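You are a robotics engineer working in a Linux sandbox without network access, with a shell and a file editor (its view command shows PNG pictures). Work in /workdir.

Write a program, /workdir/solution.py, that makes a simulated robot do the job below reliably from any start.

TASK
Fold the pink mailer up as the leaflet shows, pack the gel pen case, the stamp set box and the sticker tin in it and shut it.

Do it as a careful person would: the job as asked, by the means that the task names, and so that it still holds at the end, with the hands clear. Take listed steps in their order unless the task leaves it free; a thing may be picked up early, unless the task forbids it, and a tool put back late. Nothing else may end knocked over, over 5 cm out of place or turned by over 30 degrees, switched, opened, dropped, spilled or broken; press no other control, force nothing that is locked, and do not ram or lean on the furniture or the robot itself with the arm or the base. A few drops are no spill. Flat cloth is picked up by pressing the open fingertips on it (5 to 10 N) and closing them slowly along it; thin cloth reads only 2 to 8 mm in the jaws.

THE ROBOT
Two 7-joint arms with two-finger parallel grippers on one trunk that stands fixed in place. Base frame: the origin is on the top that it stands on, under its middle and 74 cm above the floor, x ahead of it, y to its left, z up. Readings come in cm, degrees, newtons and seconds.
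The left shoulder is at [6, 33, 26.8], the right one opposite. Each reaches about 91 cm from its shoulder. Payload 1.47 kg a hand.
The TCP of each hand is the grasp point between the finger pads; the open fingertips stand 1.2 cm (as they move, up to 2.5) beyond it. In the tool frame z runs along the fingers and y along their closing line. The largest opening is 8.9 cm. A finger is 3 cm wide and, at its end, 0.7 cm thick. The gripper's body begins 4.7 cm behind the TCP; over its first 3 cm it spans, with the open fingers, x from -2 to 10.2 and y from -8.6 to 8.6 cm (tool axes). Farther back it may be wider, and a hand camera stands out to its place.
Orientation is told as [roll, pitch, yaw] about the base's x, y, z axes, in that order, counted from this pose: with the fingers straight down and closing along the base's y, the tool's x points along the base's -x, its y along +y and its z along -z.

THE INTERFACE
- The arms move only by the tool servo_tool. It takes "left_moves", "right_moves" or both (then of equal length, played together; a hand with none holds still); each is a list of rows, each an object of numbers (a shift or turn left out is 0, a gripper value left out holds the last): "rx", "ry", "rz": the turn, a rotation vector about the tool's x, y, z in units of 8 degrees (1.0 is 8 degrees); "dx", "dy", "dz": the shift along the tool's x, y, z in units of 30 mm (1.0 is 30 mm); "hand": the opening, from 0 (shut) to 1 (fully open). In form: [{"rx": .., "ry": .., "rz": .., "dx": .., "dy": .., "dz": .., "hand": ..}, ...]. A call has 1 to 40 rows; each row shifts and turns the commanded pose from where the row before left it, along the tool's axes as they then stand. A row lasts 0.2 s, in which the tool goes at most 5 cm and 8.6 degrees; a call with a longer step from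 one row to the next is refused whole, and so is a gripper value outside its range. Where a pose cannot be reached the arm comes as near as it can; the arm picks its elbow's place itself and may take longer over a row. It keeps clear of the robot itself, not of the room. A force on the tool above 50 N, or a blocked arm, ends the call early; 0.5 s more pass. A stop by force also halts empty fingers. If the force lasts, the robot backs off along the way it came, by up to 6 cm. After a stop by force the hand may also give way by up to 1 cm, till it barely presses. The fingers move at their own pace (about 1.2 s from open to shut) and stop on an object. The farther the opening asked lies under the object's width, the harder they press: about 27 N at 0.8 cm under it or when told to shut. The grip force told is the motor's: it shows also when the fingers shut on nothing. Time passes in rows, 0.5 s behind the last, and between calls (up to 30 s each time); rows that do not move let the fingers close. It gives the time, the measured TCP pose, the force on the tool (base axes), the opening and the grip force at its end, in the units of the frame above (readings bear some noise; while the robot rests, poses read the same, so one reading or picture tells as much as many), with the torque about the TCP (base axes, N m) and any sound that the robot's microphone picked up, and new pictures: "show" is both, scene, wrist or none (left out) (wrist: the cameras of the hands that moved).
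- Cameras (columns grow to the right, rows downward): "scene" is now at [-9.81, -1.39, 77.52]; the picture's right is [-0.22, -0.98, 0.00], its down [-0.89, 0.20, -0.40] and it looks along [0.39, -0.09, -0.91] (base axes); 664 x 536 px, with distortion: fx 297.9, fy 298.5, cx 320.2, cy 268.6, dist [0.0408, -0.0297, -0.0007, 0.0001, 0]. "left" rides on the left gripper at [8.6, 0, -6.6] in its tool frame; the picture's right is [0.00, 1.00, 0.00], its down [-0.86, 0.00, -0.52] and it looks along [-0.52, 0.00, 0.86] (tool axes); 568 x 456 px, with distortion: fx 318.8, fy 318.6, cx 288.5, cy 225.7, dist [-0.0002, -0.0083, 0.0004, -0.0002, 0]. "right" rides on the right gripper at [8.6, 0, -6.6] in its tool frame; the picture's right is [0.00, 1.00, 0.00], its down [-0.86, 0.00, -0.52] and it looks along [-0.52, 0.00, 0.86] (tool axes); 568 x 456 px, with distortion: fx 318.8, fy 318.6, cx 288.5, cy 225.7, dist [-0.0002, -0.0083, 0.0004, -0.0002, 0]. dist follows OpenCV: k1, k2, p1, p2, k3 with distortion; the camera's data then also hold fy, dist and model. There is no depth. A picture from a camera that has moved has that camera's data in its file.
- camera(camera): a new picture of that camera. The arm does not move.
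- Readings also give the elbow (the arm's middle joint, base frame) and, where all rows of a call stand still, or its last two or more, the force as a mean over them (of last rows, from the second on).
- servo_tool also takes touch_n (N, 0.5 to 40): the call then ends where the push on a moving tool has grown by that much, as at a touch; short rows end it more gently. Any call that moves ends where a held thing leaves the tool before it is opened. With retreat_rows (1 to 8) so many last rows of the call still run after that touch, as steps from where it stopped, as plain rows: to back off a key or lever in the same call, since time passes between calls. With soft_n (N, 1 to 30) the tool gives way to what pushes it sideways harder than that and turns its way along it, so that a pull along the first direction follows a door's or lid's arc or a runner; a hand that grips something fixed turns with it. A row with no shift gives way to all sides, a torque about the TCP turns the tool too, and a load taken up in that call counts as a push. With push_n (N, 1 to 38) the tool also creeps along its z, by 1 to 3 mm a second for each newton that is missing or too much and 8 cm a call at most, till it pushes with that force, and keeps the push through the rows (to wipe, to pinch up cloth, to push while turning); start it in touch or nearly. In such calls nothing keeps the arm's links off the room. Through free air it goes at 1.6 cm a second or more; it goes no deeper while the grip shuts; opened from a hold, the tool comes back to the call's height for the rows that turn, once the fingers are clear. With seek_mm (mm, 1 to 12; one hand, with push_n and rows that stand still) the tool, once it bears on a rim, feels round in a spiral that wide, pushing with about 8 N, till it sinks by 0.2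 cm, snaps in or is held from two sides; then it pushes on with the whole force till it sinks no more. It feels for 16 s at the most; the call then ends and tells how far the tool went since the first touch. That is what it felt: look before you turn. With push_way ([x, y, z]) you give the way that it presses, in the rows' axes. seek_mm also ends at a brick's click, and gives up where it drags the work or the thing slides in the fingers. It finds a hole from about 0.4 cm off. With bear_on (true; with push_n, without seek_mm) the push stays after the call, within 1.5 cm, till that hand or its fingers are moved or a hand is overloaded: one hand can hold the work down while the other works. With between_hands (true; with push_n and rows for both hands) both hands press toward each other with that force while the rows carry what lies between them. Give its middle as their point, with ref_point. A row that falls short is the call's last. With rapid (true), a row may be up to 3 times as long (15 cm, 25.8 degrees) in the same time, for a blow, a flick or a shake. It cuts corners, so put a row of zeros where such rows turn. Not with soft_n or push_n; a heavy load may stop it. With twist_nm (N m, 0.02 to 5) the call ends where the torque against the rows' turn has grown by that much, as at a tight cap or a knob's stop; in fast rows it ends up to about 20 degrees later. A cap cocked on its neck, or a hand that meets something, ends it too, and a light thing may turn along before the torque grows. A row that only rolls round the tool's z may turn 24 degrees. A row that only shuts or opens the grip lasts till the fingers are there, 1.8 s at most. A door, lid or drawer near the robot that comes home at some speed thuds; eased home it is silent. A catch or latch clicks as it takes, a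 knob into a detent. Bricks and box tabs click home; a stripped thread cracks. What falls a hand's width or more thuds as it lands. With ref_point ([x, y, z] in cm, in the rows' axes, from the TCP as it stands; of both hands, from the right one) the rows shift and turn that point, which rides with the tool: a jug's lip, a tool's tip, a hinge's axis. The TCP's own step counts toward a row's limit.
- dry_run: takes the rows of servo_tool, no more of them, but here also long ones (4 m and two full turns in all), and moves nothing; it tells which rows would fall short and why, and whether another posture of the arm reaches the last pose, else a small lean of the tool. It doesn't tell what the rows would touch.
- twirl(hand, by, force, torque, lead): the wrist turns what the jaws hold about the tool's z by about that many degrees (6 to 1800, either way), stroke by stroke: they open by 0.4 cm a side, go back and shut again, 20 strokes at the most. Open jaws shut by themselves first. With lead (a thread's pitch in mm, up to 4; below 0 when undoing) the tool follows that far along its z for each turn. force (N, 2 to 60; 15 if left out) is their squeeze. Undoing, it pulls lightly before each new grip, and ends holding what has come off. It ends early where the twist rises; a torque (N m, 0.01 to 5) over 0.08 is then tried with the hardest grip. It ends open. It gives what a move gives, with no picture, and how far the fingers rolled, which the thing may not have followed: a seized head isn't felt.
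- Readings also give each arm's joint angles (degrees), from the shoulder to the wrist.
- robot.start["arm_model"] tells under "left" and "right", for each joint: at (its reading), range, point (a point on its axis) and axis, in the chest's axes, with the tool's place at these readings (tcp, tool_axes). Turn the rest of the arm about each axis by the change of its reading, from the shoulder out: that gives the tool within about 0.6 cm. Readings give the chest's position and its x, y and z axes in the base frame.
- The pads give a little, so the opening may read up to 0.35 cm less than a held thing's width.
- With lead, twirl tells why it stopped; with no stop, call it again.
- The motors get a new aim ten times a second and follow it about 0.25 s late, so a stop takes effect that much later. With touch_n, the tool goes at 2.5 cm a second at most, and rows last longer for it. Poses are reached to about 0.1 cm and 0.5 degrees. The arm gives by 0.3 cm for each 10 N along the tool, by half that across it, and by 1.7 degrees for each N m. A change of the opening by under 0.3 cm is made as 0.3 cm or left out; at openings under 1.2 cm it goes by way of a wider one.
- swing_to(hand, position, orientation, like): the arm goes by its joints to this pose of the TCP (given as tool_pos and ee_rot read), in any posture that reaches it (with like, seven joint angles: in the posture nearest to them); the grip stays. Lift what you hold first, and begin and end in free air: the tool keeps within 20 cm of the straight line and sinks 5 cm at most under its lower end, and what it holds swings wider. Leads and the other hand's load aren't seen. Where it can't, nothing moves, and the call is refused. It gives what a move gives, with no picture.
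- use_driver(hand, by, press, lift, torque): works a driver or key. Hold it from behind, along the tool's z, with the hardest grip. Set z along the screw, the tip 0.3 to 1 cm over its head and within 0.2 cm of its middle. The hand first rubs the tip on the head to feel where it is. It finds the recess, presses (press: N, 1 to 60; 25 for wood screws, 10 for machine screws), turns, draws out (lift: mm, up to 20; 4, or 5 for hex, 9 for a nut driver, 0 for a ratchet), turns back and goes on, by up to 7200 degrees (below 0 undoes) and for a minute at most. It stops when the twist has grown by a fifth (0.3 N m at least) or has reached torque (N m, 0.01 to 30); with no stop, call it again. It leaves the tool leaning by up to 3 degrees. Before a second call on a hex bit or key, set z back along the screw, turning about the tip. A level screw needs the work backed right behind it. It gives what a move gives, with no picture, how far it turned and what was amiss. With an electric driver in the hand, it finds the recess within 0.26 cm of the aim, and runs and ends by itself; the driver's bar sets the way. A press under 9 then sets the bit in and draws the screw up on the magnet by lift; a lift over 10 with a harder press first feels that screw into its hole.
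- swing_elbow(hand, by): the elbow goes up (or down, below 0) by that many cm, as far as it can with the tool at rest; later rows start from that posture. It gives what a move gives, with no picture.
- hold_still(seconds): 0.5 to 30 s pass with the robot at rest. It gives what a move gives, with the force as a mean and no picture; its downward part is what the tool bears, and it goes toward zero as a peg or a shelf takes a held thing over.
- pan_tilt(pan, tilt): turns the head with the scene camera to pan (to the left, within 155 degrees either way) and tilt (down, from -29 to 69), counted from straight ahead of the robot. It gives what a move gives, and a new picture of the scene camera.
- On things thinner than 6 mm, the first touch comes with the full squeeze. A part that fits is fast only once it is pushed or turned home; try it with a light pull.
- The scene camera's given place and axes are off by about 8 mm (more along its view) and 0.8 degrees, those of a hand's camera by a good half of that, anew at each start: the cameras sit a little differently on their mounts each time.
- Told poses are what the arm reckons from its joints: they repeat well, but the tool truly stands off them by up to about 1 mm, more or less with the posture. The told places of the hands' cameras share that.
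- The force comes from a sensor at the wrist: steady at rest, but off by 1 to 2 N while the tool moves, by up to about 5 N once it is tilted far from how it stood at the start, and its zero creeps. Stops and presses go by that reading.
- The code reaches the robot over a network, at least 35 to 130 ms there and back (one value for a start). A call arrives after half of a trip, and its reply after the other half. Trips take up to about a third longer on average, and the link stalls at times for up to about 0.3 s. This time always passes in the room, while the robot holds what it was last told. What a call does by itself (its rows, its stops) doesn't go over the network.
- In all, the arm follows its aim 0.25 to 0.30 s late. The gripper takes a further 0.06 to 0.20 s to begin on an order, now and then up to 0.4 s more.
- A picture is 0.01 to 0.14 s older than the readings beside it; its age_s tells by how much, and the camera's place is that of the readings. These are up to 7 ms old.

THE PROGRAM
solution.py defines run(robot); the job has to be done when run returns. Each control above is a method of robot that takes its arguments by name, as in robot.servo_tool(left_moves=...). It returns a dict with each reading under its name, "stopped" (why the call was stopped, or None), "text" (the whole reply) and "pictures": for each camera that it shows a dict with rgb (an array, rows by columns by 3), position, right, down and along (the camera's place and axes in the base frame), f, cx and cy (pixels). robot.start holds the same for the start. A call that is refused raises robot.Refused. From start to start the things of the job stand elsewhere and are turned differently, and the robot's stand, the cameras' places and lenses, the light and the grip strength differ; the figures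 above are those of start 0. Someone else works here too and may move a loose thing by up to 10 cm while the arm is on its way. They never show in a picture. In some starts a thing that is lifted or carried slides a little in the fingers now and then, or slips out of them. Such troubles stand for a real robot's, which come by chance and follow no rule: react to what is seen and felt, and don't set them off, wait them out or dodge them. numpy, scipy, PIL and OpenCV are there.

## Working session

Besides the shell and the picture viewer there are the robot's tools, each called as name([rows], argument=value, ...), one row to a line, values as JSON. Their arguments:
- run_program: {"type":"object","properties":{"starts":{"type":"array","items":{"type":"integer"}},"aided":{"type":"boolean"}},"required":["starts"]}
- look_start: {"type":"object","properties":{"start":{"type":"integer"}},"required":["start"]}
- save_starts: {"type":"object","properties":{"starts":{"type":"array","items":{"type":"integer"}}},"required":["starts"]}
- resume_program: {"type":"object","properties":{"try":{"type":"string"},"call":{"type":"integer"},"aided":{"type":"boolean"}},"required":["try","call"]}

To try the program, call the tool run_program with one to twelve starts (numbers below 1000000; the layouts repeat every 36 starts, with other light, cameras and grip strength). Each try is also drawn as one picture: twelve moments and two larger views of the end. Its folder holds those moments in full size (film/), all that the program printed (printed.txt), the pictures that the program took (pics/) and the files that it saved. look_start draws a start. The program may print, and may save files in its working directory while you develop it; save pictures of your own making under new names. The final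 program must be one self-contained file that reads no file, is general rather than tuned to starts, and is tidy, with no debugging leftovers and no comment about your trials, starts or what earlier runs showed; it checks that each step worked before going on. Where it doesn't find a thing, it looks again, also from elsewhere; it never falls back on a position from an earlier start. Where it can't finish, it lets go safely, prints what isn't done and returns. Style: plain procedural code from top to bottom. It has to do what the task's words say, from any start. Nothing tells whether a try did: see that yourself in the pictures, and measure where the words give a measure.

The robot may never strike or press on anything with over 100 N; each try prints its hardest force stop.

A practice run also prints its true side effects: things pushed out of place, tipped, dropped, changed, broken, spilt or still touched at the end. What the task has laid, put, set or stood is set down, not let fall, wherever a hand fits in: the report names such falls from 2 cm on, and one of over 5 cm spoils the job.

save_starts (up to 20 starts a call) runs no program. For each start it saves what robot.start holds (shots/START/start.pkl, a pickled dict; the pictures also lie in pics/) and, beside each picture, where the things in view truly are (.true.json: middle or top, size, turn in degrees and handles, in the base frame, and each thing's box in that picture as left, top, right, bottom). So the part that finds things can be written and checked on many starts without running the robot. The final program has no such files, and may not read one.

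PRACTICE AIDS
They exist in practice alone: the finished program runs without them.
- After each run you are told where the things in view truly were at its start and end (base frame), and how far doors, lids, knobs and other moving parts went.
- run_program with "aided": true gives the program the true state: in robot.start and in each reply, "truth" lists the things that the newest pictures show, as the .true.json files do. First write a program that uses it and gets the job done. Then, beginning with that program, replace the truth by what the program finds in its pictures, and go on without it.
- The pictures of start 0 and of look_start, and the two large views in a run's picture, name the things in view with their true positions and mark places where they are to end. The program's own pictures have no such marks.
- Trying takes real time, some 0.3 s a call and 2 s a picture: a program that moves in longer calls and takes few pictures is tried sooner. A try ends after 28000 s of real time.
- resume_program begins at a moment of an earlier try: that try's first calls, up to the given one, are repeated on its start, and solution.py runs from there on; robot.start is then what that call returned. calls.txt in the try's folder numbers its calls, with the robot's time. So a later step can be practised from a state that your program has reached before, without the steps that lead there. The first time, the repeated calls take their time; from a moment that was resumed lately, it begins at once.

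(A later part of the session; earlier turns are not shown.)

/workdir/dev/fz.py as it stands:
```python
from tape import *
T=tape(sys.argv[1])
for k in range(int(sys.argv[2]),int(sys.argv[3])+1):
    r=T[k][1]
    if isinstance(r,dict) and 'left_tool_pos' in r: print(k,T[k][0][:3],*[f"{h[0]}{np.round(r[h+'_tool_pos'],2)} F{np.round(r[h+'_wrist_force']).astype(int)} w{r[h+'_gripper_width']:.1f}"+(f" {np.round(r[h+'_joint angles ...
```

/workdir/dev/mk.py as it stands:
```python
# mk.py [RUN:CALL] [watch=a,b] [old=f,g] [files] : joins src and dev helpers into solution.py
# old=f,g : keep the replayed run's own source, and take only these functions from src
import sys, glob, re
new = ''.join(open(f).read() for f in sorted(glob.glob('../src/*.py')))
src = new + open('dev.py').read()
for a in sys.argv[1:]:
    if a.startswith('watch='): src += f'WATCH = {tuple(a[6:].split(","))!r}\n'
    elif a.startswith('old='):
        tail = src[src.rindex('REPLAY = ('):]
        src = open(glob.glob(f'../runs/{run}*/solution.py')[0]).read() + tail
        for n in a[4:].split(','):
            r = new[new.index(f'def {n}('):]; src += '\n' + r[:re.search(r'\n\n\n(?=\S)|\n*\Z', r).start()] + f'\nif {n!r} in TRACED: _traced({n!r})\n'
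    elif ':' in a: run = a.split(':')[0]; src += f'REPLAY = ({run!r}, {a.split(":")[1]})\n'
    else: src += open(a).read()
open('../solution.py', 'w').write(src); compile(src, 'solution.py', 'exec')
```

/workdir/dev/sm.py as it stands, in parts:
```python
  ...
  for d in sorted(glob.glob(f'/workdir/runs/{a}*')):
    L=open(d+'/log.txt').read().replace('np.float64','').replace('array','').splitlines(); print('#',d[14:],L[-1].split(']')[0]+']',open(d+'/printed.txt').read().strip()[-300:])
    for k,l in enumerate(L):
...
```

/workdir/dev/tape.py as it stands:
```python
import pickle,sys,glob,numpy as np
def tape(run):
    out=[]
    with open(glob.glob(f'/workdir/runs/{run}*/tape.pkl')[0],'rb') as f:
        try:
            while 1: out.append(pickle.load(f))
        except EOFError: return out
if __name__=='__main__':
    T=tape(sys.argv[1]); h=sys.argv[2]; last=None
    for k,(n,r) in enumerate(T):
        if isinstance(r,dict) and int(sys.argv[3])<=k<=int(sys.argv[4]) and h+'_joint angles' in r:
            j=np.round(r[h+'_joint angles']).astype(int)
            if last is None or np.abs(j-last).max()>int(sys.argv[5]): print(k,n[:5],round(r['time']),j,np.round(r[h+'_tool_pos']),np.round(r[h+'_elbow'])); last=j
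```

run_program(starts=[407,419,413,426,415,396], aided=true)

```text
start 407: the program ran to its end; ended at 133 s after 78 calls; force stops 0; side effects: none; picture: runs/098_start407/film.png
truly, at the start (base frame, cm): pink mailer middle [17.5, -16.4, 0.2], turned 45.0 degrees; gel pen case middle [42.1, 3.7, 1.4], turned 155.0 degrees; pink mailer inside top [17.2, -16.1, 0.3], turned 45.0 degrees; stamp set box middle [45.7, 11.4, 1.5], turned 155.0 degrees; sticker tin middle [49.2, 19.1, 1.4], turned 155.0 degrees; order board middle [45.7, 11.4, 0.3], turned 155.0 degrees; pink mailer right inner wall middle [31.9, -2.1, 0.2], turned to 0.0 degrees (shut 90.0, open 0.0); pink mailer right front ear middle [32.2, -14.4, 0.2], turned to -0.0 degrees (shut 90.0, open 0.0); pink mailer front wall middle [23.9, -22.9, 0.2], turned to 0.0 degrees (shut 90.0, open 0.0); pink mailer right wall top middle [29.3, -4.7, 0.2], turned to 0.0 degrees (shut 90.0, open 0.0); pink mailer right outer wall middle [26.7, -7.3, 0.2], turned to -0.0 degrees (shut 90.0, open 0.0); burnisher middle [71.1, 26.5, 1.2], turned 49.0 degrees; pink mailer right back ear middle [19.5, -1.7, 0.2], turned to 0.0 degrees (shut 90.0, open 0.0); pink mailer left front ear middle [15.5, -31.1, 0.2], turned to -0.0 degrees (shut 90.0, open 0.0); caddy middle [63.3, 40.0, 1.8], turned 45.0 degrees; pink mailer right lid wing middle [12.5, 4.1, 0.2], turned to 0.0 degrees (shut 90.0, open 0.0)
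truly, at the end (base frame, cm): pink mailer middle [18.9, -9.1, 5.2], turned 104.0 degrees; gel pen case middle [41.7, 4.5, 1.4], turned 153.0 degrees; pink mailer inside top [18.6, -9.2, 4.9], turned 104.0 degrees; stamp set box middle [45.5, 12.0, 1.5], turned 153.0 degrees; sticker tin middle [49.4, 19.6, 1.4], turned 153.0 degrees; pink mailer right front ear middle [20.5, 3.3, 13.0], turned to -0.4 degrees (shut 90.0, open 0.0); pink mailer right outer wall middle [16.2, 3.6, 5.1], turned to -8.2 degrees (shut 90.0, open 0.0); pink mailer right wall top middle [15.8, 7.2, 4.8], turned to 0.5 degrees (shut 90.0, open 0.0); pink mailer front wall middle [23.3, -8.1, 13.0], turned to 15.8 degrees (shut 90.0, open 0.0); pink mailer right inner wall middle [15.3, 10.8, 4.6], turned to 0.3 degrees (shut 90.0, open 0.0); pink mailer right back ear middle [9.7, 0.9, 0.7], turned to 0.7 degrees (shut 90.0, open 0.0); pink mailer left front ear middle [26.1, -19.6, 12.7], turned to 0.0 degrees (shut 90.0, open 0.0); pink mailer right lid wing middle [1.1, -2.1, 0.5], turned to 0.4 degrees (shut 90.0, open 0.0); pink mailer back wall middle [12.4, -10.6, 0.4], turned to 52.8 degrees (shut 90.0, open 0.0); pink mailer left outer wall middle [22.1, -21.6, 4.9], turned to -0.9 degrees (shut 90.0, open 0.0); pink mailer lid middle [3.7, -12.7, 0.3], turned to 1.1 degrees (shut 90.0, open 0.0)
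truly, parts that move: pink mailer right inner wall turns from 90 (shut) to 0 (open) degrees: 0 at the start, 0 to 0.3 on the way, 0.3 at the end; pink mailer right front ear turns from 90 (shut) to 0 (open) degrees: -0 at the start, -0.4 to 0.1 on the way, -0.4 at the end; pink mailer front wall turns from 90 (shut) to 0 (open) degrees: 0 at the start, -6.4 to 89.8 on the way, 15.8 at the end; pink mailer right wall top turns from 90 (shut) to 0 (open) degrees: 0 at the start, 0 to 0.5 on the way, 0.5 at the end; pink mailer right outer wall turns from 90 (shut) to 0 (open) degrees: -0 at the start, -22.4 to 0.2 on the way, -8.2 at the end; pink mailer right back ear turns from 90 (shut) to 0 (open) degrees: 0 at the start, 0 to 0.7 on the way, 0.7 at the end; pink mailer left front ear turns from 90 (shut) to 0 (open) degrees: -0 at the start, -0 to -0 on the way, 0 at the end; pink mailer right lid wing turns from 90 (shut) to 0 (open) degrees: 0 at the start, 0 to 0.4 on the way, 0.4 at the end
Not done: folding the mailer, packing it, shutting it; the left hand could not go its way.

start 419: the program ran to its end; ended at 642 s after 347 calls; force stops 0; side effects: none; picture: runs/098_start419/film.png
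truly, at the start (base frame, cm): pink mailer middle [23.2, -31.0, 0.2], turned 122.0 degrees; gel pen case middle [27.1, 6.7, 1.4], turned -155.0 degrees; pink mailer inside top [22.8, -31.2, 0.3], turned 122.0 degrees; stamp set box middle [23.6, 14.4, 1.5], turned -155.0 degrees; sticker tin middle [20.0, 22.1, 1.4], turned -155.0 degrees; pink mailer left front ear middle [37.1, -36.2, 0.2], turned to -0.0 degrees (shut 90.0, open 0.0); pink mailer front wall middle [30.9, -26.2, 0.2], turned to 0.0 degrees (shut 90.0, open 0.0); pink mailer left outer wall middle [30.1, -41.9, 0.2], turned to -0.0 degrees (shut 90.0, open 0.0); pink mailer left wall top middle [32.1, -45.1, 0.2], turned to 0.0 degrees (shut 90.0, open 0.0); pink mailer left inner wall middle [34.0, -48.1, 0.2], turned to 0.0 degrees (shut 90.0, open 0.0); pink mailer right front ear middle [24.5, -16.2, 0.2], turned to -0.0 degrees (shut 90.0, open 0.0); order board middle [23.6, 14.4, 0.3], turned -155.0 degrees; pink mailer left back ear middle [21.9, -45.8, 0.2], turned to 0.0 degrees (shut 90.0, open 0.0); pink mailer back wall middle [15.5, -35.9, 0.2], turned to -0.0 degrees (shut 90.0, open 0.0); pink mailer right outer wall middle [16.3, -20.1, 0.2], turned to -0.0 degrees (shut 90.0, open 0.0); pink mailer right wall top middle [14.3, -16.9, 0.2], turned to 0.0 degrees (shut 90.0, open 0.0)
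truly, at the end (base frame, cm): pink mailer middle [39.6, -25.2, 0.2], turned 91.0 degrees; gel pen case middle [40.6, -25.5, 1.1], turned -90.0 degrees; stamp set box middle [40.1, -25.4, 2.8], turned -90.0 degrees; sticker tin middle [39.5, -25.0, 4.4], turned -90.0 degrees; pink mailer right wall top middle [39.5, -16.0, 6.9], turned to 88.1 degrees (shut 90.0, open 0.0); pink mailer right lid wing middle [39.3, -17.0, 4.2], turned to 94.9 degrees (shut 90.0, open 0.0); pink mailer lid middle [39.5, -25.2, 6.7], turned to 91.5 degrees (shut 90.0, open 0.0); pink mailer right inner wall middle [39.5, -16.3, 3.6], turned to 91.3 degrees (shut 90.0, open 0.0); pink mailer right outer wall middle [39.5, -15.6, 3.5], turned to 89.6 degrees (shut 90.0, open 0.0); pink mailer left wall top middle [39.7, -34.5, 6.9], turned to 85.6 degrees (shut 90.0, open 0.0); pink mailer tuck flap middle [45.0, -25.2, 3.5], turned to 88.1 degrees (shut 90.0, open 0.0); pink mailer front wall middle [45.3, -25.2, 3.5], turned to 90.3 degrees (shut 90.0, open 0.0); pink mailer back wall middle [33.9, -25.3, 3.5], turned to 90.0 degrees (shut 90.0, open 0.0); pink mailer left outer wall middle [39.7, -34.8, 3.5], turned to 89.6 degrees (shut 90.0, open 0.0); pink mailer left lid wing middle [39.5, -33.3, 4.3], turned to 98.9 degrees (shut 90.0, open 0.0); pink mailer left inner wall middle [39.7, -34.1, 3.6], turned to 93.8 degrees (shut 90.0, open 0.0)
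truly, parts that move: pink mailer left front ear turns from 90 (shut) to 0 (open) degrees: -0 at the start, -0 to 158.3 on the way, 89.5 at the end; pink mailer front wall turns from 90 (shut) to 0 (open) degrees: 0 at the start, -43.2 to 91 on the way, 90.3 at the end; pink mailer left outer wall turns from 90 (shut) to 0 (open) degrees: -0 at the start, -1.3 to 90.3 on the way, 89.6 at the end; pink mailer left wall top turns from 90 (shut) to 0 (open) degrees: 0 at the start, 0 to 87.8 on the way, 85.6 at the end; pink mailer left inner wall turns from 90 (shut) to 0 (open) degrees: 0 at the start, 0 to 104.1 on the way, 93.8 at the end; pink mailer right front ear turns from 90 (shut) to 0 (open) degrees: -0 at the start, -0 to 164.7 on the way, 89.5 at the end; pink mailer left back ear turns from 90 (shut) to 0 (open) degrees: 0 at the start, -0.9 to 158.5 on the way, 89.5 at the end; pink mailer back wall turns from 90 (shut) to 0 (open) degrees: -0 at the start, -0 to 137 on the way, 90 at the end
Done: the mailer is folded, packed and shut.

start 413: the program ran to its end; ended at 531 s after 298 calls; force stops 0; side effects: none; picture: runs/098_start413/film.png
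truly, at the start (base frame, cm): pink mailer middle [33.8, -47.5, 0.2], turned 55.0 degrees; gel pen case middle [29.9, -7.3, 1.4], turned -154.0 degrees; pink mailer inside top [33.5, -47.3, 0.3], turned 55.0 degrees; stamp set box middle [26.3, 0.3, 1.5], turned -154.0 degrees; sticker tin middle [22.6, 8.0, 1.4], turned -154.0 degrees; pink mailer front wall middle [41.3, -52.6, 0.2], turned to 0.0 degrees (shut 90.0, open 0.0); order board middle [26.3, 0.3, 0.3], turned -154.0 degrees; pink mailer right front ear middle [47.9, -42.9, 0.2], turned to -0.0 degrees (shut 90.0, open 0.0); pink mailer right outer wall middle [41.2, -36.8, 0.2], turned to -0.0 degrees (shut 90.0, open 0.0); pink mailer left front ear middle [34.5, -62.3, 0.2], turned to -0.0 degrees (shut 90.0, open 0.0); pink mailer back wall middle [26.3, -42.3, 0.2], turned to -0.0 degrees (shut 90.0, open 0.0); pink mailer left outer wall middle [26.4, -58.1, 0.2], turned to -0.0 degrees (shut 90.0, open 0.0); pink mailer right wall top middle [43.2, -33.8, 0.2], turned to 0.0 degrees (shut 90.0, open 0.0); pink mailer right back ear middle [33.1, -32.7, 0.2], turned to 0.0 degrees (shut 90.0, open 0.0); pink mailer left wall top middle [24.3, -61.2, 0.2], turned to 0.0 degrees (shut 90.0, open 0.0); pink mailer right inner wall middle [45.3, -30.8, 0.2], turned to 0.0 degrees (shut 90.0, open 0.0)
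truly, at the end (base frame, cm): pink mailer middle [39.3, -36.7, 0.2], turned 98.0 degrees; gel pen case middle [40.5, -36.7, 1.1], turned -83.0 degrees; pink mailer inside top [38.9, -36.8, 0.3], turned 98.0 degrees; stamp set box middle [39.9, -36.5, 2.8], turned -82.0 degrees; sticker tin middle [39.4, -36.7, 4.4], turned -82.0 degrees; pink mailer right wall top middle [38.1, -27.5, 6.9], turned to 87.8 degrees (shut 90.0, open 0.0); pink mailer right lid wing middle [38.0, -28.6, 4.3], turned to 95.5 degrees (shut 90.0, open 0.0); pink mailer lid middle [39.2, -36.7, 6.7], turned to 91.5 degrees (shut 90.0, open 0.0); pink mailer right inner wall middle [38.2, -27.9, 3.6], turned to 91.6 degrees (shut 90.0, open 0.0); pink mailer right outer wall middle [38.1, -27.2, 3.5], turned to 89.6 degrees (shut 90.0, open 0.0); pink mailer left wall top middle [40.6, -45.9, 6.9], turned to 85.1 degrees (shut 90.0, open 0.0); pink mailer tuck flap middle [44.7, -36.0, 3.6], turned to 88.1 degrees (shut 90.0, open 0.0); pink mailer front wall middle [45.0, -36.0, 3.5], turned to 90.5 degrees (shut 90.0, open 0.0); pink mailer back wall middle [33.6, -37.5, 3.5], turned to 89.8 degrees (shut 90.0, open 0.0); pink mailer left outer wall middle [40.6, -46.2, 3.5], turned to 89.6 degrees (shut 90.0, open 0.0); pink mailer left lid wing middle [40.2, -44.7, 4.3], turned to 99.6 degrees (shut 90.0, open 0.0)
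truly, parts that move: pink mailer front wall turns from 90 (shut) to 0 (open) degrees: 0 at the start, -42.8 to 90.9 on the way, 90.5 at the end; pink mailer right front ear turns from 90 (shut) to 0 (open) degrees: -0 at the start, -0 to 165.5 on the way, 89.5 at the end; pink mailer right outer wall turns from 90 (shut) to 0 (open) degrees: -0 at the start, -1.4 to 90.4 on the way, 89.6 at the end; pink mailer left front ear turns from 90 (shut) to 0 (open) degrees: -0 at the start, -0 to 160.8 on the way, 89.5 at the end; pink mailer back wall turns from 90 (shut) to 0 (open) degrees: -0 at the start, -0 to 137 on the way, 89.8 at the end; pink mailer left outer wall turns from 90 (shut) to 0 (open) degrees: -0 at the start, -1.5 to 90.3 on the way, 89.6 at the end; pink mailer right wall top turns from 90 (shut) to 0 (open) degrees: 0 at the start, 0 to 88.4 on the way, 87.8 at the end; pink mailer right back ear turns from 90 (shut) to 0 (open) degrees: 0 at the start, 0 to 158.7 on the way, 89.5 at the end
Done: the mailer is folded, packed and shut.

start 426: the program ran to its end; ended at 647 s after 338 calls; force stops 0; side effects: none; picture: runs/098_start426/film.png
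truly, at the start (base frame, cm): pink mailer middle [35.4, -51.0, 0.2], turned 59.0 degrees; gel pen case middle [18.0, -21.5, 1.4], turned -175.0 degrees; pink mailer inside top [35.1, -50.8, 0.3], turned 59.0 degrees; stamp set box middle [17.2, -13.0, 1.5], turned -175.0 degrees; sticker tin middle [16.5, -4.6, 1.4], turned -175.0 degrees; pink mailer front wall middle [43.2, -55.6, 0.2], turned to 0.0 degrees (shut 90.0, open 0.0); pink mailer back wall middle [27.6, -46.3, 0.2], turned to -0.0 degrees (shut 90.0, open 0.0); pink mailer right outer wall middle [42.1, -39.8, 0.2], turned to -0.0 degrees (shut 90.0, open 0.0); pink mailer right front ear middle [49.2, -45.4, 0.2], turned to -0.0 degrees (shut 90.0, open 0.0); pink mailer left outer wall middle [28.8, -62.1, 0.2], turned to -0.0 degrees (shut 90.0, open 0.0); pink mailer left front ear middle [37.1, -65.7, 0.2], turned to -0.0 degrees (shut 90.0, open 0.0); burnisher middle [41.5, 19.0, 1.2], turned 94.0 degrees; pink mailer right back ear middle [33.8, -36.2, 0.2], turned to 0.0 degrees (shut 90.0, open 0.0); pink mailer right wall top middle [43.9, -36.7, 0.2], turned to -0.0 degrees (shut 90.0, open 0.0); pink mailer left wall top middle [26.9, -65.2, 0.2], turned to 0.0 degrees (shut 90.0, open 0.0); pink mailer lid middle [19.9, -41.7, 0.2], turned to -0.0 degrees (shut 90.0, open 0.0)
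truly, at the end (base frame, cm): pink mailer middle [43.0, -32.1, 0.2], turned 91.0 degrees; stamp set box middle [43.7, -32.0, 2.8], turned 91.0 degrees; sticker tin middle [43.2, -31.9, 4.4], turned 91.0 degrees; pink mailer right wall top middle [42.9, -22.8, 6.9], turned to 88.9 degrees (shut 90.0, open 0.0); pink mailer right lid wing middle [42.7, -23.8, 4.2], turned to 94.5 degrees (shut 90.0, open 0.0); pink mailer right outer wall middle [42.9, -22.5, 3.5], turned to 89.6 degrees (shut 90.0, open 0.0); pink mailer right inner wall middle [42.9, -23.2, 3.6], turned to 90.5 degrees (shut 90.0, open 0.0); pink mailer lid middle [42.9, -32.1, 6.7], turned to 91.5 degrees (shut 90.0, open 0.0); pink mailer tuck flap middle [48.5, -32.0, 3.6], turned to 88.1 degrees (shut 90.0, open 0.0); pink mailer back wall middle [37.3, -32.1, 3.5], turned to 89.9 degrees (shut 90.0, open 0.0); pink mailer front wall middle [48.8, -32.0, 3.5], turned to 90.5 degrees (shut 90.0, open 0.0); pink mailer left wall top middle [43.2, -41.3, 6.9], turned to 81.7 degrees (shut 90.0, open 0.0); pink mailer left outer wall middle [43.2, -41.7, 3.5], turned to 89.6 degrees (shut 90.0, open 0.0); pink mailer left lid wing middle [42.9, -40.3, 4.2], turned to 94.9 degrees (shut 90.0, open 0.0); pink mailer left inner wall middle [43.2, -40.9, 3.7], turned to 97.6 degrees (shut 90.0, open 0.0); pink mailer left front ear middle [46.3, -41.3, 3.3], turned to 89.5 degrees (shut 90.0, open 0.0)
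truly, parts that move: pink mailer front wall turns from 90 (shut) to 0 (open) degrees: 0 at the start, -40.8 to 91.1 on the way, 90.5 at the end; pink mailer back wall turns from 90 (shut) to 0 (open) degrees: -0 at the start, -0 to 136 on the way, 89.9 at the end; pink mailer right outer wall turns from 90 (shut) to 0 (open) degrees: -0 at the start, -23.3 to 90.4 on the way, 89.6 at the end; pink mailer right front ear turns from 90 (shut) to 0 (open) degrees: -0 at the start, -1.3 to 164.3 on the way, 89.5 at the end; pink mailer left outer wall turns from 90 (shut) to 0 (open) degrees: -0 at the start, -1.4 to 90.3 on the way, 89.6 at the end; pink mailer left front ear turns from 90 (shut) to 0 (open) degrees: -0 at the start, -0 to 158.9 on the way, 89.5 at the end; pink mailer right back ear turns from 90 (shut) to 0 (open) degrees: 0 at the start, 0 to 161.2 on the way, 89.5 at the end; pink mailer right wall top turns from 90 (shut) to 0 (open) degrees: -0 at the start, -0 to 90.6 on the way, 88.9 at the end
Done: the mailer is folded, packed and shut.

start 415: the program ran to its end; ended at 578 s after 310 calls; force stops 1, the hardest at 58 N; side effects: none; picture: runs/098_start415/film.png
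truly, at the start (base frame, cm): pink mailer middle [43.7, -56.6, 0.2], turned 87.0 degrees; gel pen case middle [34.6, -27.1, 1.4], turned -117.0 degrees; pink mailer inside top [43.3, -56.6, 0.3], turned 87.0 degrees; stamp set box middle [27.0, -23.3, 1.5], turned -117.0 degrees; sticker tin middle [19.5, -19.4, 1.4], turned -117.0 degrees; burnisher middle [51.5, 9.0, 1.2], turned 94.0 degrees; caddy middle [36.5, 13.0, 1.8], turned 90.0 degrees; pink mailer right outer wall middle [44.3, -43.7, 0.2], turned to -0.0 degrees (shut 90.0, open 0.0); pink mailer right back ear middle [35.3, -44.4, 0.2], turned to 0.0 degrees (shut 90.0, open 0.0); pink mailer right wall top middle [44.4, -40.0, 0.2], turned to 0.0 degrees (shut 90.0, open 0.0); pink mailer back wall middle [34.6, -56.2, 0.2], turned to -0.0 degrees (shut 90.0, open 0.0); pink mailer right inner wall middle [44.6, -36.4, 0.2], turned to 0.0 degrees (shut 90.0, open 0.0); pink mailer right front ear middle [53.2, -45.2, 0.2], turned to -0.0 degrees (shut 90.0, open 0.0); pink mailer right lid wing middle [26.1, -44.8, 0.2], turned to 0.0 degrees (shut 90.0, open 0.0); pink mailer front wall middle [52.7, -57.0, 0.2], turned to 0.0 degrees (shut 90.0, open 0.0); order board middle [27.0, -23.3, 0.3], turned -117.0 degrees
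truly, at the end (base frame, cm): pink mailer middle [56.3, -7.1, 0.2], turned 109.0 degrees; gel pen case middle [57.3, -6.9, 1.1], turned 109.0 degrees; pink mailer inside top [56.0, -7.3, 0.3], turned 109.0 degrees; stamp set box middle [56.7, -6.4, 2.8], turned 109.0 degrees; sticker tin middle [56.2, -6.7, 4.4], turned 109.0 degrees; pink mailer tuck flap middle [61.6, -5.3, 15.5], turned to -0.0 degrees (shut 90.0, open 0.0); pink mailer lid middle [55.2, -7.5, 10.3], turned to 51.2 degrees (shut 90.0, open 0.0); pink mailer left lid wing middle [59.3, -14.6, 8.4], turned to 99.4 degrees (shut 90.0, open 0.0); pink mailer right lid wing middle [53.9, 0.6, 8.4], turned to 99.2 degrees (shut 90.0, open 0.0); pink mailer right wall top middle [53.2, 1.6, 6.9], turned to 89.0 degrees (shut 90.0, open 0.0); pink mailer left wall top middle [59.4, -15.9, 6.9], turned to 84.0 degrees (shut 90.0, open 0.0); pink mailer left front ear middle [62.4, -14.8, 3.4], turned to 89.5 degrees (shut 90.0, open 0.0); pink mailer right outer wall middle [53.1, 1.9, 3.5], turned to 89.6 degrees (shut 90.0, open 0.0); pink mailer left inner wall middle [59.3, -15.5, 3.6], turned to 95.3 degrees (shut 90.0, open 0.0); pink mailer left outer wall middle [59.5, -16.2, 3.5], turned to 89.6 degrees (shut 90.0, open 0.0); pink mailer front wall middle [61.8, -5.2, 3.5], turned to 90.0 degrees (shut 90.0, open 0.0)
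truly, parts that move: pink mailer right outer wall turns from 90 (shut) to 0 (open) degrees: -0 at the start, -23.6 to 90.4 on the way, 89.6 at the end; pink mailer right back ear turns from 90 (shut) to 0 (open) degrees: 0 at the start, 0 to 160.8 on the way, 89.5 at the end; pink mailer right wall top turns from 90 (shut) to 0 (open) degrees: 0 at the start, 0 to 90.8 on the way, 89 at the end; pink mailer back wall turns from 90 (shut) to 0 (open) degrees: -0 at the start, -0 to 137.2 on the way, 90.9 at the end; pink mailer right inner wall turns from 90 (shut) to 0 (open) degrees: 0 at the start, 0 to 109 on the way, 90.4 at the end; pink mailer right front ear turns from 90 (shut) to 0 (open) degrees: -0 at the start, -0.6 to 164.4 on the way, 90 at the end; pink mailer right lid wing turns from 90 (shut) to 0 (open) degrees: 0 at the start, 0 to 171.4 on the way, 99.2 at the end; pink mailer front wall turns from 90 (shut) to 0 (open) degrees: 0 at the start, -43 to 90 on the way, 90 at the end
Not done: shutting it; the right hand could not go its way.

start 396: the program ran to its end; ended at 528 s after 295 calls; force stops 0; side effects: none; picture: runs/098_start396/film.png
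truly, at the start (base frame, cm): pink mailer middle [28.9, -28.5, 0.2], turned 125.0 degrees; gel pen case middle [19.2, 17.6, 1.4], turned 33.0 degrees; pink mailer inside top [28.6, -28.7, 0.3], turned 125.0 degrees; stamp set box middle [23.9, 10.5, 1.5], turned 33.0 degrees; sticker tin middle [28.6, 3.4, 1.4], turned 33.0 degrees; pink mailer left inner wall middle [40.5, -45.1, 0.2], turned to 0.0 degrees (shut 90.0, open 0.0); pink mailer left front ear middle [43.0, -33.0, 0.2], turned to -0.0 degrees (shut 90.0, open 0.0); pink mailer left wall top middle [38.4, -42.1, 0.2], turned to 0.0 degrees (shut 90.0, open 0.0); pink mailer left outer wall middle [36.3, -39.1, 0.2], turned to -0.0 degrees (shut 90.0, open 0.0); order board middle [23.9, 10.5, 0.3], turned 33.0 degrees; pink mailer front wall middle [36.4, -23.3, 0.2], turned to 0.0 degrees (shut 90.0, open 0.0); pink mailer right front ear middle [29.5, -13.7, 0.2], turned to -0.0 degrees (shut 90.0, open 0.0); pink mailer back wall middle [21.4, -33.7, 0.2], turned to -0.0 degrees (shut 90.0, open 0.0); burnisher middle [41.5, 39.0, 1.2], turned 94.0 degrees; pink mailer right wall top middle [19.4, -14.8, 0.2], turned to 0.0 degrees (shut 90.0, open 0.0); pink mailer right inner wall middle [17.3, -11.9, 0.2], turned to 0.0 degrees (shut 90.0, open 0.0)
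truly, at the end (base frame, cm): pink mailer middle [42.3, -29.2, 0.2], turned 90.0 degrees; gel pen case middle [43.3, -29.0, 1.1], turned -90.0 degrees; pink mailer inside top [41.9, -29.2, 0.3], turned 90.0 degrees; stamp set box middle [42.9, -29.2, 2.8], turned 89.0 degrees; sticker tin middle [42.3, -29.3, 4.4], turned 89.0 degrees; pink mailer right wall top middle [42.4, -19.9, 6.9], turned to 89.0 degrees (shut 90.0, open 0.0); pink mailer right lid wing middle [42.1, -21.1, 4.3], turned to 97.9 degrees (shut 90.0, open 0.0); pink mailer right outer wall middle [42.4, -19.6, 3.5], turned to 89.6 degrees (shut 90.0, open 0.0); pink mailer right inner wall middle [42.4, -20.3, 3.6], turned to 90.4 degrees (shut 90.0, open 0.0); pink mailer lid middle [42.1, -29.2, 6.8], turned to 91.4 degrees (shut 90.0, open 0.0); pink mailer tuck flap middle [47.7, -29.2, 3.6], turned to 88.1 degrees (shut 90.0, open 0.0); pink mailer back wall middle [36.5, -29.2, 3.5], turned to 89.6 degrees (shut 90.0, open 0.0); pink mailer front wall middle [48.0, -29.2, 3.5], turned to 90.2 degrees (shut 90.0, open 0.0); pink mailer left wall top middle [42.2, -38.5, 6.9], turned to 90.1 degrees (shut 90.0, open 0.0); pink mailer left outer wall middle [42.2, -38.8, 3.5], turned to 89.6 degrees (shut 90.0, open 0.0); pink mailer left lid wing middle [42.0, -37.2, 4.3], turned to 99.1 degrees (shut 90.0, open 0.0)
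truly, parts that move: pink mailer left inner wall turns from 90 (shut) to 0 (open) degrees: 0 at the start, 0 to 110.3 on the way, 89.3 at the end; pink mailer left front ear turns from 90 (shut) to 0 (open) degrees: -0 at the start, -0 to 158.1 on the way, 89.5 at the end; pink mailer left wall top turns from 90 (shut) to 0 (open) degrees: 0 at the start, 0 to 94.4 on the way, 90.1 at the end; pink mailer left outer wall turns from 90 (shut) to 0 (open) degrees: -0 at the start, -1.4 to 90.3 on the way, 89.6 at the end; pink mailer front wall turns from 90 (shut) to 0 (open) degrees: 0 at the start, -42.7 to 91.1 on the way, 90.2 at the end; pink mailer right front ear turns from 90 (shut) to 0 (open) degrees: -0 at the start, -0 to 163.5 on the way, 89.5 at the end; pink mailer back wall turns from 90 (shut) to 0 (open) degrees: -0 at the start, -0 to 136.9 on the way, 89.6 at the end; pink mailer right wall top turns from 90 (shut) to 0 (open) degrees: 0 at the start, 0 to 90.4 on the way, 89 at the end
Done: the mailer is folded, packed and shut.
```

```bash
cd /workdir/dev; python3 sm.py 098 | cut -c1-230; tail -22 ../runs/098_start415/log.txt | cut -c1-200
```

```text
# 098_start396 [525s c293] Done: the mailer is folded, packed and shut.
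   [40s c20] look l ok 0.96 moved(-0.3 1.5 -0) | true (0.3 -0.9 z0.2 y0 t0)
   [44s c22] look l ok 0.95 moved(-0.5 -1.0 0) | true (0.9 0.1 z0.2 y0 t0)
      pressed 10 8 0.09 1.12 (-0.1 -0.0 z0.2 y-0 t0) back=84
   [219s c116] side right width 0.96 clicks 0   clicks 0
   [332s c189]   item not seen 0.15
# 098_start407 [132s c77] Not done: folding the mailer, packing it, shutting it; the left hand could not go its way.
   [16s c9] lead left 127 [([ 17., -16., -45.]), ([ 27., -23., -45.])] ((1.0), (0.0))
   [36s c19] stopped: stopped in row 3 (left hand): the held thing left the tool
   [39s c21] look l ok 0.97 moved(-1.9 0.1 -4) | true (0.2 0.8 z0.2 y-0 t0)
   [39s c21] lead right 45 [([ 23., -21., -49.]), ([ 29., -22., -49.])] ((0.4), (0.3))
   [40s c23] look l ok 0.95 moved(-0.1 0.0 -0) | true (0.3 0.8 z0.2 y-0 t0)
   [47s c28] stopped: stopped in row 6 (left hand): the held thing left the tool
   [50s c31] look l ok 0.97 moved(-0.9 0.2 -2) | true (0.4 0.8 z0.2 y-0 t0)
   [77s c45] look r ok 0.83 moved(0.1 0.0 -0) | true (-0.4 -0.5 z0.2 y-0 t0)
   [112s c63] stopped: stopped in row 2 (left hand): the arm was blocked (upper arm on something outside)
   [128s c75] short: left 12.8 [  66.9  -47.3   -1.3  181.  -119.     3.7  120.8] row 5 (row 5: the arm would meet the robot's body
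   [128s c75] TROUBLE the left hand could not go its way
   [132s c77] stopped: stopped in row 2 (left hand): the arm was blocked (upper arm on something outside)
# 098_start413 [528s c296] Done: the mailer is folded, packed and shut.
   [16s c9] lead right 52 [([ 35., -47., -34.]), ([ 30., -37., -34.])] ((1.5), (0.1))
   [30s c16] stopped: stopped in row 3 (right hand): the held thing left the tool
   [34s c18] stopped: stopped in row 3 (right hand): the held thing left the tool
   [35s c20] look r ok 0.99 moved(-0.4 -2.0 -1) | true (-0.3 0.0 z0.2 y-0 t0)
   [35s c20] lead right 15 [([ 30., -41., -35.]), ([ 29., -35., -35.])] ((1.0), (0.3))
   [44s c27] stopped: stopped in row 6 (right hand): the held thing left the tool
   [45s c29] stopped: stopped in row 3 (right hand): the held thing left the tool
      pressed 10 12 0.09 0.96 (-0.0 0.0 z0.2 y-0 t0)
   [335s c194]   item not seen 0.11
   [528s c296] stopped: stopped in row 3 (left hand): the held thing left the tool
# 098_start415 [575s c308] Not done: shutting it; the right hand could not go its way.
   [17s c9] lead right 83 [([ 43., -57.,  -3.]), ([ 45., -51.,  -3.])] ((0.6), (26.4))
   [35s c19] stopped: stopped in row 3 (right hand): the held thing left the tool
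   [37s c21] lead right 34 [([ 45., -54.,  -2.]), ([ 45., -51.,  -2.])] ((0.5), (23.3))
   [46s c30] stopped: stopped in row 3 (right hand): the held thing left the tool
   [48s c32] look r ok 0.93 moved(0.2 -1.6 0) | true (0.1 0.4 z0.2 y0 t0)
   [48s c32] lead right 26 [([ 45., -53.,  -1.]), ([ 45., -51.,  -1.])] ((0.4), (23.1))
   [64s c36] look r ok 0.96 moved(0.8 0.3 -0) | true (-0.7 0.1 z0.2 y0 t0)
   [71s c40] look l ok 0.98 moved(0.6 0.2 1) | true (-0.7 0.2 z0.2 y-1 t0)
   [75s c42] look l ok 0.95 moved(-0.3 0.7 -0) | true (-0.4 -0.5 z0.2 y-1 t0)
      pressed 10 12 0.09 1.13 (-0.2 -0.0 z0.2 y0 t0)
   [366s c207]   item not seen 0.21
   [408s c226]   pick failed [-2.  3. 13.]
   [546s c293] stopped: stopped in row 3 (left hand): the held thing left the tool
   [575s c308] stopped: stopped in row 17 (right hand): the force on the tool passed its limit at 58 N 
   [575s c308] TROUBLE the right hand could not go its way
# 098_start419 [639s c345] Done: the mailer is folded, packed and shut.
   [17s c9] lead left 32 [([ 23., -31.,  32.]), ([ 29., -25.,  32.])] ((0.6), (0.2))
   [34s c17] stopped: stopped in row 3 (right hand): the held thing left the tool
   [36s c19] look r ok 0.96 moved(-1.1 0.6 4) | true (-0.3 -0.9 z0.2 y-0 t0)
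   [51s c23] look r ok 0.98 moved(-0.3 -1.4 -0) | true (-0.0 0.5 z0.2 y0 t0)
   [66s c31] short: left 2.9 [  -9.9 -113.5   98.3  129.1  121.    50.9   79.9] row 3 (row 3: the arm would meet the robot's body
   [103s c51] short: left 2.8 [ -11.  -110.2   98.8  128.3  119.3   48.8   79.1] row 3 (row 3: the arm would meet the robot's body
   [140s c72] stopped: stopped in row 1 (left hand): the arm was blocked (arm near the robot's body)
   [142s c74] stopped: stopped in row 3 (left hand): the arm was blocked (hand on something outside)
   [144s c76] stopped: stopped in row 1 (left hand): the arm was blocked (hand on something outside)
   [145s c77] stopped: stopped in row 1 (left hand): the arm was blocked (hand on something outside)
   [146s c78] stopped: stopped in row 3 (left hand): the arm was blocked (hand on something outside)
   [148s c79] stopped: stopped in row 3 (left hand): the arm was blocked (hand on something outside)
   [148s c80] stopped: stopped in row 2 (left hand): the arm was blocked (hand on something outside)
   [149s c81] stopped: stopped in row 1 (left hand): the arm was blocked (hand on something outside)
   [256s c143] short: left 15.6 [-116.7  -59.6  101.5   66.1  -97.2  -94.9  175.7] row 1 (row 1: joint 6, 7 at its end (1 is at the shoulder)
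      pressed 10 12 0.09 1.12 (-0.2 0.0 z0.2 y0 t0)
   [442s c243]   item not seen 0.26
   [521s c288] look l ok 0.62 moved(-0.2 -0.3 1) | true (0.4 0.1 z0.2 y-0 t0)
   [639s c345] stopped: stopped in row 3 (left hand): the held thing left the tool
# 098_start426 [645s c337] Done: the mailer is folded, packed and shut.
   [17s c9] lead right 66 [([ 36., -51., -31.]), ([ 26., -52., -31.])] ((2.0), (13.7))
   [36s c19] lead right 42 [([ 29., -51., -31.]), ([ 22., -48., -31.])] ((2.5), (13.1))
   [46s c27] lead right 19 [([ 24., -49., -31.]), ([ 18., -48., -31.])] ((0.6), (9.2))
   [49s c29] look r ok 0.97 moved(0.5 -0.4 0) | true (-0.5 0.3 z0.2 y-0 t0)
   [58s c35] look r ok 0.92 moved(2.3 0.1 -3) | true (-0.5 0.3 z0.2 y-0 t0)
   [58s c35] lead right 25 [([ 22., -50., -34.]), ([ 17., -47., -34.])] ((0.6), (13.1))
   [59s c37] look r ok 0.97 moved(0.0 0.1 -0) | true (-0.6 0.3 z0.2 y-0 t0)
   [68s c43] look r ok 0.93 moved(3.6 0.4 -1) | true (-0.5 0.3 z0.2 y0 t0)
   [68s c43] lead right 27 [([ 21., -50., -35.]), ([ 17., -47., -35.])] ((0.6), (16.2))
   [69s c45] look r ok 0.97 moved(0.0 -0.1 0) | true (-0.5 0.4 z0.2 y0 t0)
   [78s c51] look r ok 0.92 moved(3.6 0.5 -2) | true (-0.5 0.2 z0.2 y-1 t0)
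   [78s c51] lead right 32 [([ 20., -51., -37.]), ([ 16., -48., -37.])] ((0.6), (21.0))
   [80s c53] look r ok 0.97 moved(-0.0 -0.0 -0) | true (-0.5 0.3 z0.2 y-1 t0)
   [88s c59] look r ok 0.91 moved(3.5 0.3 -3) | true (-0.7 0.4 z0.2 y0 t0)
   [212s c118] short: left 8.7 [ 44.2  53.7  40.6  24.7 150.8 -81.5 -98.9] row 2 (row 2: the arm is stretched
      pressed 10 11 -0.19 0.62 (-0.1 0.1 z0.2 y0 t0)
   [415s c226]   item not seen 0.14
   [445s c242]   item not seen 0.44
   [445s c242]   pick failed [-0. -0.  2.]
   [473s c251]   item not seen 0.15
   [645s c337] short: left 2.5 [ 51.5  25.6   1.5  90.   14.6  49.  135.8] ["left joints allow a turn about the tool's z of: [350.0, -40.0]"]
[460s c248]   item fit 0.76 off 0.2 true at (-0.0 -0.0 z1.4 y1 t0)
[461s c250]   item fit 0.73 off 0.1 true at (-0.0 0.1 z1.4 y1 t0)
[461s c250]   free spot 0.0 0.0
[468s c255]   cross low 1 2.9
[478s c258]   put True 4.49 [ 1. -0.  0.]
[480s c260]   cross low 0 2.1
[482s c262] look l ok 0.82 moved(-0.2 -0.0 -0) | true (0.2 0.1 z0.2 y-0 t0) rt=84 ri=95
[482s c262]   item fit 0.76 off 0.3 true at (-0.1 0.0 z4.4 y0 t0)
[482s c262]   in box [-0.  -0.1 89.9]
[482s c262] == shut right
[492s c266] look r ok 0.87 moved(0.3 0.0 0) lid=-19 | true (-0.2 0.0 z0.2 y-0 t0) rt=84 ri=95
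[502s c271] == fold_wing left
[502s c273] look l ok 0.82 moved(0.3 -0.1 -0) lid=-22 | true (-0.2 0.2 z0.2 y-0 t0) ri=95 rt=84
[515s c277]   sticks out 1416 0
[528s c286] == fold_wing right
[532s c288] look r ok 0.88 moved(0.1 0.0 0) lid=-19 | true (-0.1 0.1 z0.2 y-0 t0) lid=-19
[545s c292]   sticks out 560 0
[546s c293] stopped: stopped in row 3 (left hand): the held thing left the tool; the commanded pose is now the measured one
[549s c296] look r ok 0.87 moved(0.4 -0.1 1) lid=-19 | true (-0.2 0.1 z0.2 y-1 t0) lid=-19
[557s c304] == tuck_flap right
[575s c308] stopped: stopped in row 17 (right hand): the force on the tool passed its limit at 58 N (the readings are from after the stop); the commanded pose is now the measured one
[575s c308] TROUBLE the right hand could not go its way
```

```bash
cd /workdir/dev; python3 fz.py 098_start415 303 310 right | cut -c1-150; tail -8 ../runs/098_start415/calls.txt; grep -n "plan" ../runs/098_start415/log.txt | sed 's/np.float64//g; s/array//g'; python3 mk.py 098_start415:306 watch=tuck_flap
```

```text
303 ser l[53.4   4.97  7.72] F[-8  5 28] w8.9 r[ 52.06 -24.22  24.27] F[-1  0  0] w0.0 [ 24  -6 -22 125  26  57   2]
304 ser l[53.46  4.97  7.69] F[-9  6 31] w9.0 r[ 52.05 -24.21  24.27] F[-1  0  0] w0.0 [ 24  -6 -22 125  26  57   2]
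305 ser l[53.52  4.98  7.67] F[-8  5 30] w9.0 r[ 36.9  -10.06  16.73] F[-1  0  0] w0.0 [ 46 -24 -23 160  74  32 -28]
306 ser l[53.56  4.98  7.66] F[-7  5 30] w9.0 r[ 51.35 -13.28   9.96] F[-9 -2 17] w0.0 [ 40  16 -34 133  85  55 -46]
307 hol l[53.58  4.96  7.64] F[-6  5 29] w9.0 r[ 51.45 -13.28   9.91] F[-7 -1 14] w0.0 [ 40  16 -34 133  85  55 -46]
308 ser l[54.8   5.66  7.65] F[0 0 2] w8.9 r[ 63.12 -11.84   9.  ] F[ 1 -1  4] w0.0 [ 31  37 -30 106  86  65 -36]
309 ser l[54.98  5.59 23.92] F[1 0 0] w8.9 r[ 63.14 -11.83   8.99] F[ 1 -1  5] w0.0 [ 31  37 -30 106  86  65 -36]
310 ser l[54.97  5.54 23.92] F[0 0 0] w8.9 r[ 62.98 -11.64  23.78] F[-1  0 -1] w0.0 [ 36  21 -35 104  72  67 -19]
303 556.6 s servo_tool
304 557.4 s servo_tool
305 560.4 s servo_tool
306 564.2 s servo_tool
307 570.8 s hold_still
308 574.8 s servo_tool
309 576.6 s servo_tool
310 578.4 s servo_tool
22:[111s c66] plan tuck 0 [] ((0.0), (11.9))
30:[162s c92] plan inner 16 [([ 50., -29.,   6.])] ((1.8), (12.8))
52:[342s c198] plan floor 15 [([ 50.,  -6., -14.])] ((1.8), (11.8))
```

resume_program(try="098_start415", call=306, aided=true)

```text
start 415: the program ran to its end; ended at 645 s after 55 calls; force stops 0; side effects: none; picture: runs/099_start415/film.png
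truly, at the start (base frame, cm): pink mailer middle [43.7, -56.6, 0.2], turned 87.0 degrees; gel pen case middle [34.6, -27.1, 1.4], turned -117.0 degrees; pink mailer inside top [43.3, -56.6, 0.3], turned 87.0 degrees; stamp set box middle [27.0, -23.3, 1.5], turned -117.0 degrees; sticker tin middle [19.5, -19.4, 1.4], turned -117.0 degrees; burnisher middle [51.5, 9.0, 1.2], turned 94.0 degrees; caddy middle [36.5, 13.0, 1.8], turned 90.0 degrees; pink mailer right outer wall middle [44.3, -43.7, 0.2], turned to -0.0 degrees (shut 90.0, open 0.0); pink mailer right back ear middle [35.3, -44.4, 0.2], turned to 0.0 degrees (shut 90.0, open 0.0); pink mailer right wall top middle [44.4, -40.0, 0.2], turned to 0.0 degrees (shut 90.0, open 0.0); pink mailer back wall middle [34.6, -56.2, 0.2], turned to -0.0 degrees (shut 90.0, open 0.0); pink mailer right inner wall middle [44.6, -36.4, 0.2], turned to 0.0 degrees (shut 90.0, open 0.0); pink mailer right front ear middle [53.2, -45.2, 0.2], turned to -0.0 degrees (shut 90.0, open 0.0); pink mailer right lid wing middle [26.1, -44.8, 0.2], turned to 0.0 degrees (shut 90.0, open 0.0); pink mailer front wall middle [52.7, -57.0, 0.2], turned to 0.0 degrees (shut 90.0, open 0.0); order board middle [27.0, -23.3, 0.3], turned -117.0 degrees
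truly, at the end (base frame, cm): pink mailer middle [51.0, -5.6, 0.2], turned 77.0 degrees; gel pen case middle [52.0, -4.8, 1.1], turned 74.0 degrees; pink mailer inside top [50.6, -5.5, 0.3], turned 77.0 degrees; pink mailer right wall top middle [53.1, 3.4, 6.9], turned to 89.1 degrees (shut 90.0, open 0.0); pink mailer lid middle [50.9, -5.5, 6.8], turned to 90.4 degrees (shut 90.0, open 0.0); pink mailer right outer wall middle [53.2, 3.8, 3.5], turned to 89.6 degrees (shut 90.0, open 0.0); pink mailer right inner wall middle [53.0, 3.1, 3.6], turned to 90.3 degrees (shut 90.0, open 0.0); pink mailer left wall top middle [48.9, -14.6, 6.9], turned to 84.0 degrees (shut 90.0, open 0.0); burnisher middle [51.5, 9.0, 1.2], turned 94.0 degrees; pink mailer tuck flap middle [56.3, -6.8, 3.7], turned to 89.2 degrees (shut 90.0, open 0.0); pink mailer front wall middle [56.6, -6.9, 3.5], turned to 90.1 degrees (shut 90.0, open 0.0); pink mailer back wall middle [45.4, -4.3, 3.5], turned to 90.3 degrees (shut 90.0, open 0.0); pink mailer left outer wall middle [48.8, -14.9, 3.5], turned to 89.6 degrees (shut 90.0, open 0.0); pink mailer left lid wing middle [49.0, -13.4, 4.3], turned to 99.3 degrees (shut 90.0, open 0.0); pink mailer left inner wall middle [49.0, -14.2, 3.6], turned to 95.3 degrees (shut 90.0, open 0.0); caddy middle [36.5, 13.0, 1.8], turned 90.0 degrees
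truly, parts that move: pink mailer right outer wall turns from 90 (shut) to 0 (open) degrees: -0 at the start, -23.6 to 90.4 on the way, 89.6 at the end; pink mailer right back ear turns from 90 (shut) to 0 (open) degrees: 0 at the start, 0 to 160.8 on the way, 90.5 at the end; pink mailer right wall top turns from 90 (shut) to 0 (open) degrees: 0 at the start, 0 to 90.8 on the way, 89.1 at the end; pink mailer back wall turns from 90 (shut) to 0 (open) degrees: -0 at the start, -0 to 137.2 on the way, 90.3 at the end; pink mailer right inner wall turns from 90 (shut) to 0 (open) degrees: 0 at the start, 0 to 109 on the way, 90.3 at the end; pink mailer right front ear turns from 90 (shut) to 0 (open) degrees: -0 at the start, -0.6 to 164.4 on the way, 90.3 at the end; pink mailer right lid wing turns from 90 (shut) to 0 (open) degrees: 0 at the start, 0 to 171.4 on the way, 94.3 at the end; pink mailer front wall turns from 90 (shut) to 0 (open) degrees: 0 at the start, -43 to 91.1 on the way, 90.1 at the end
Done: the mailer is folded, packed and shut.
```

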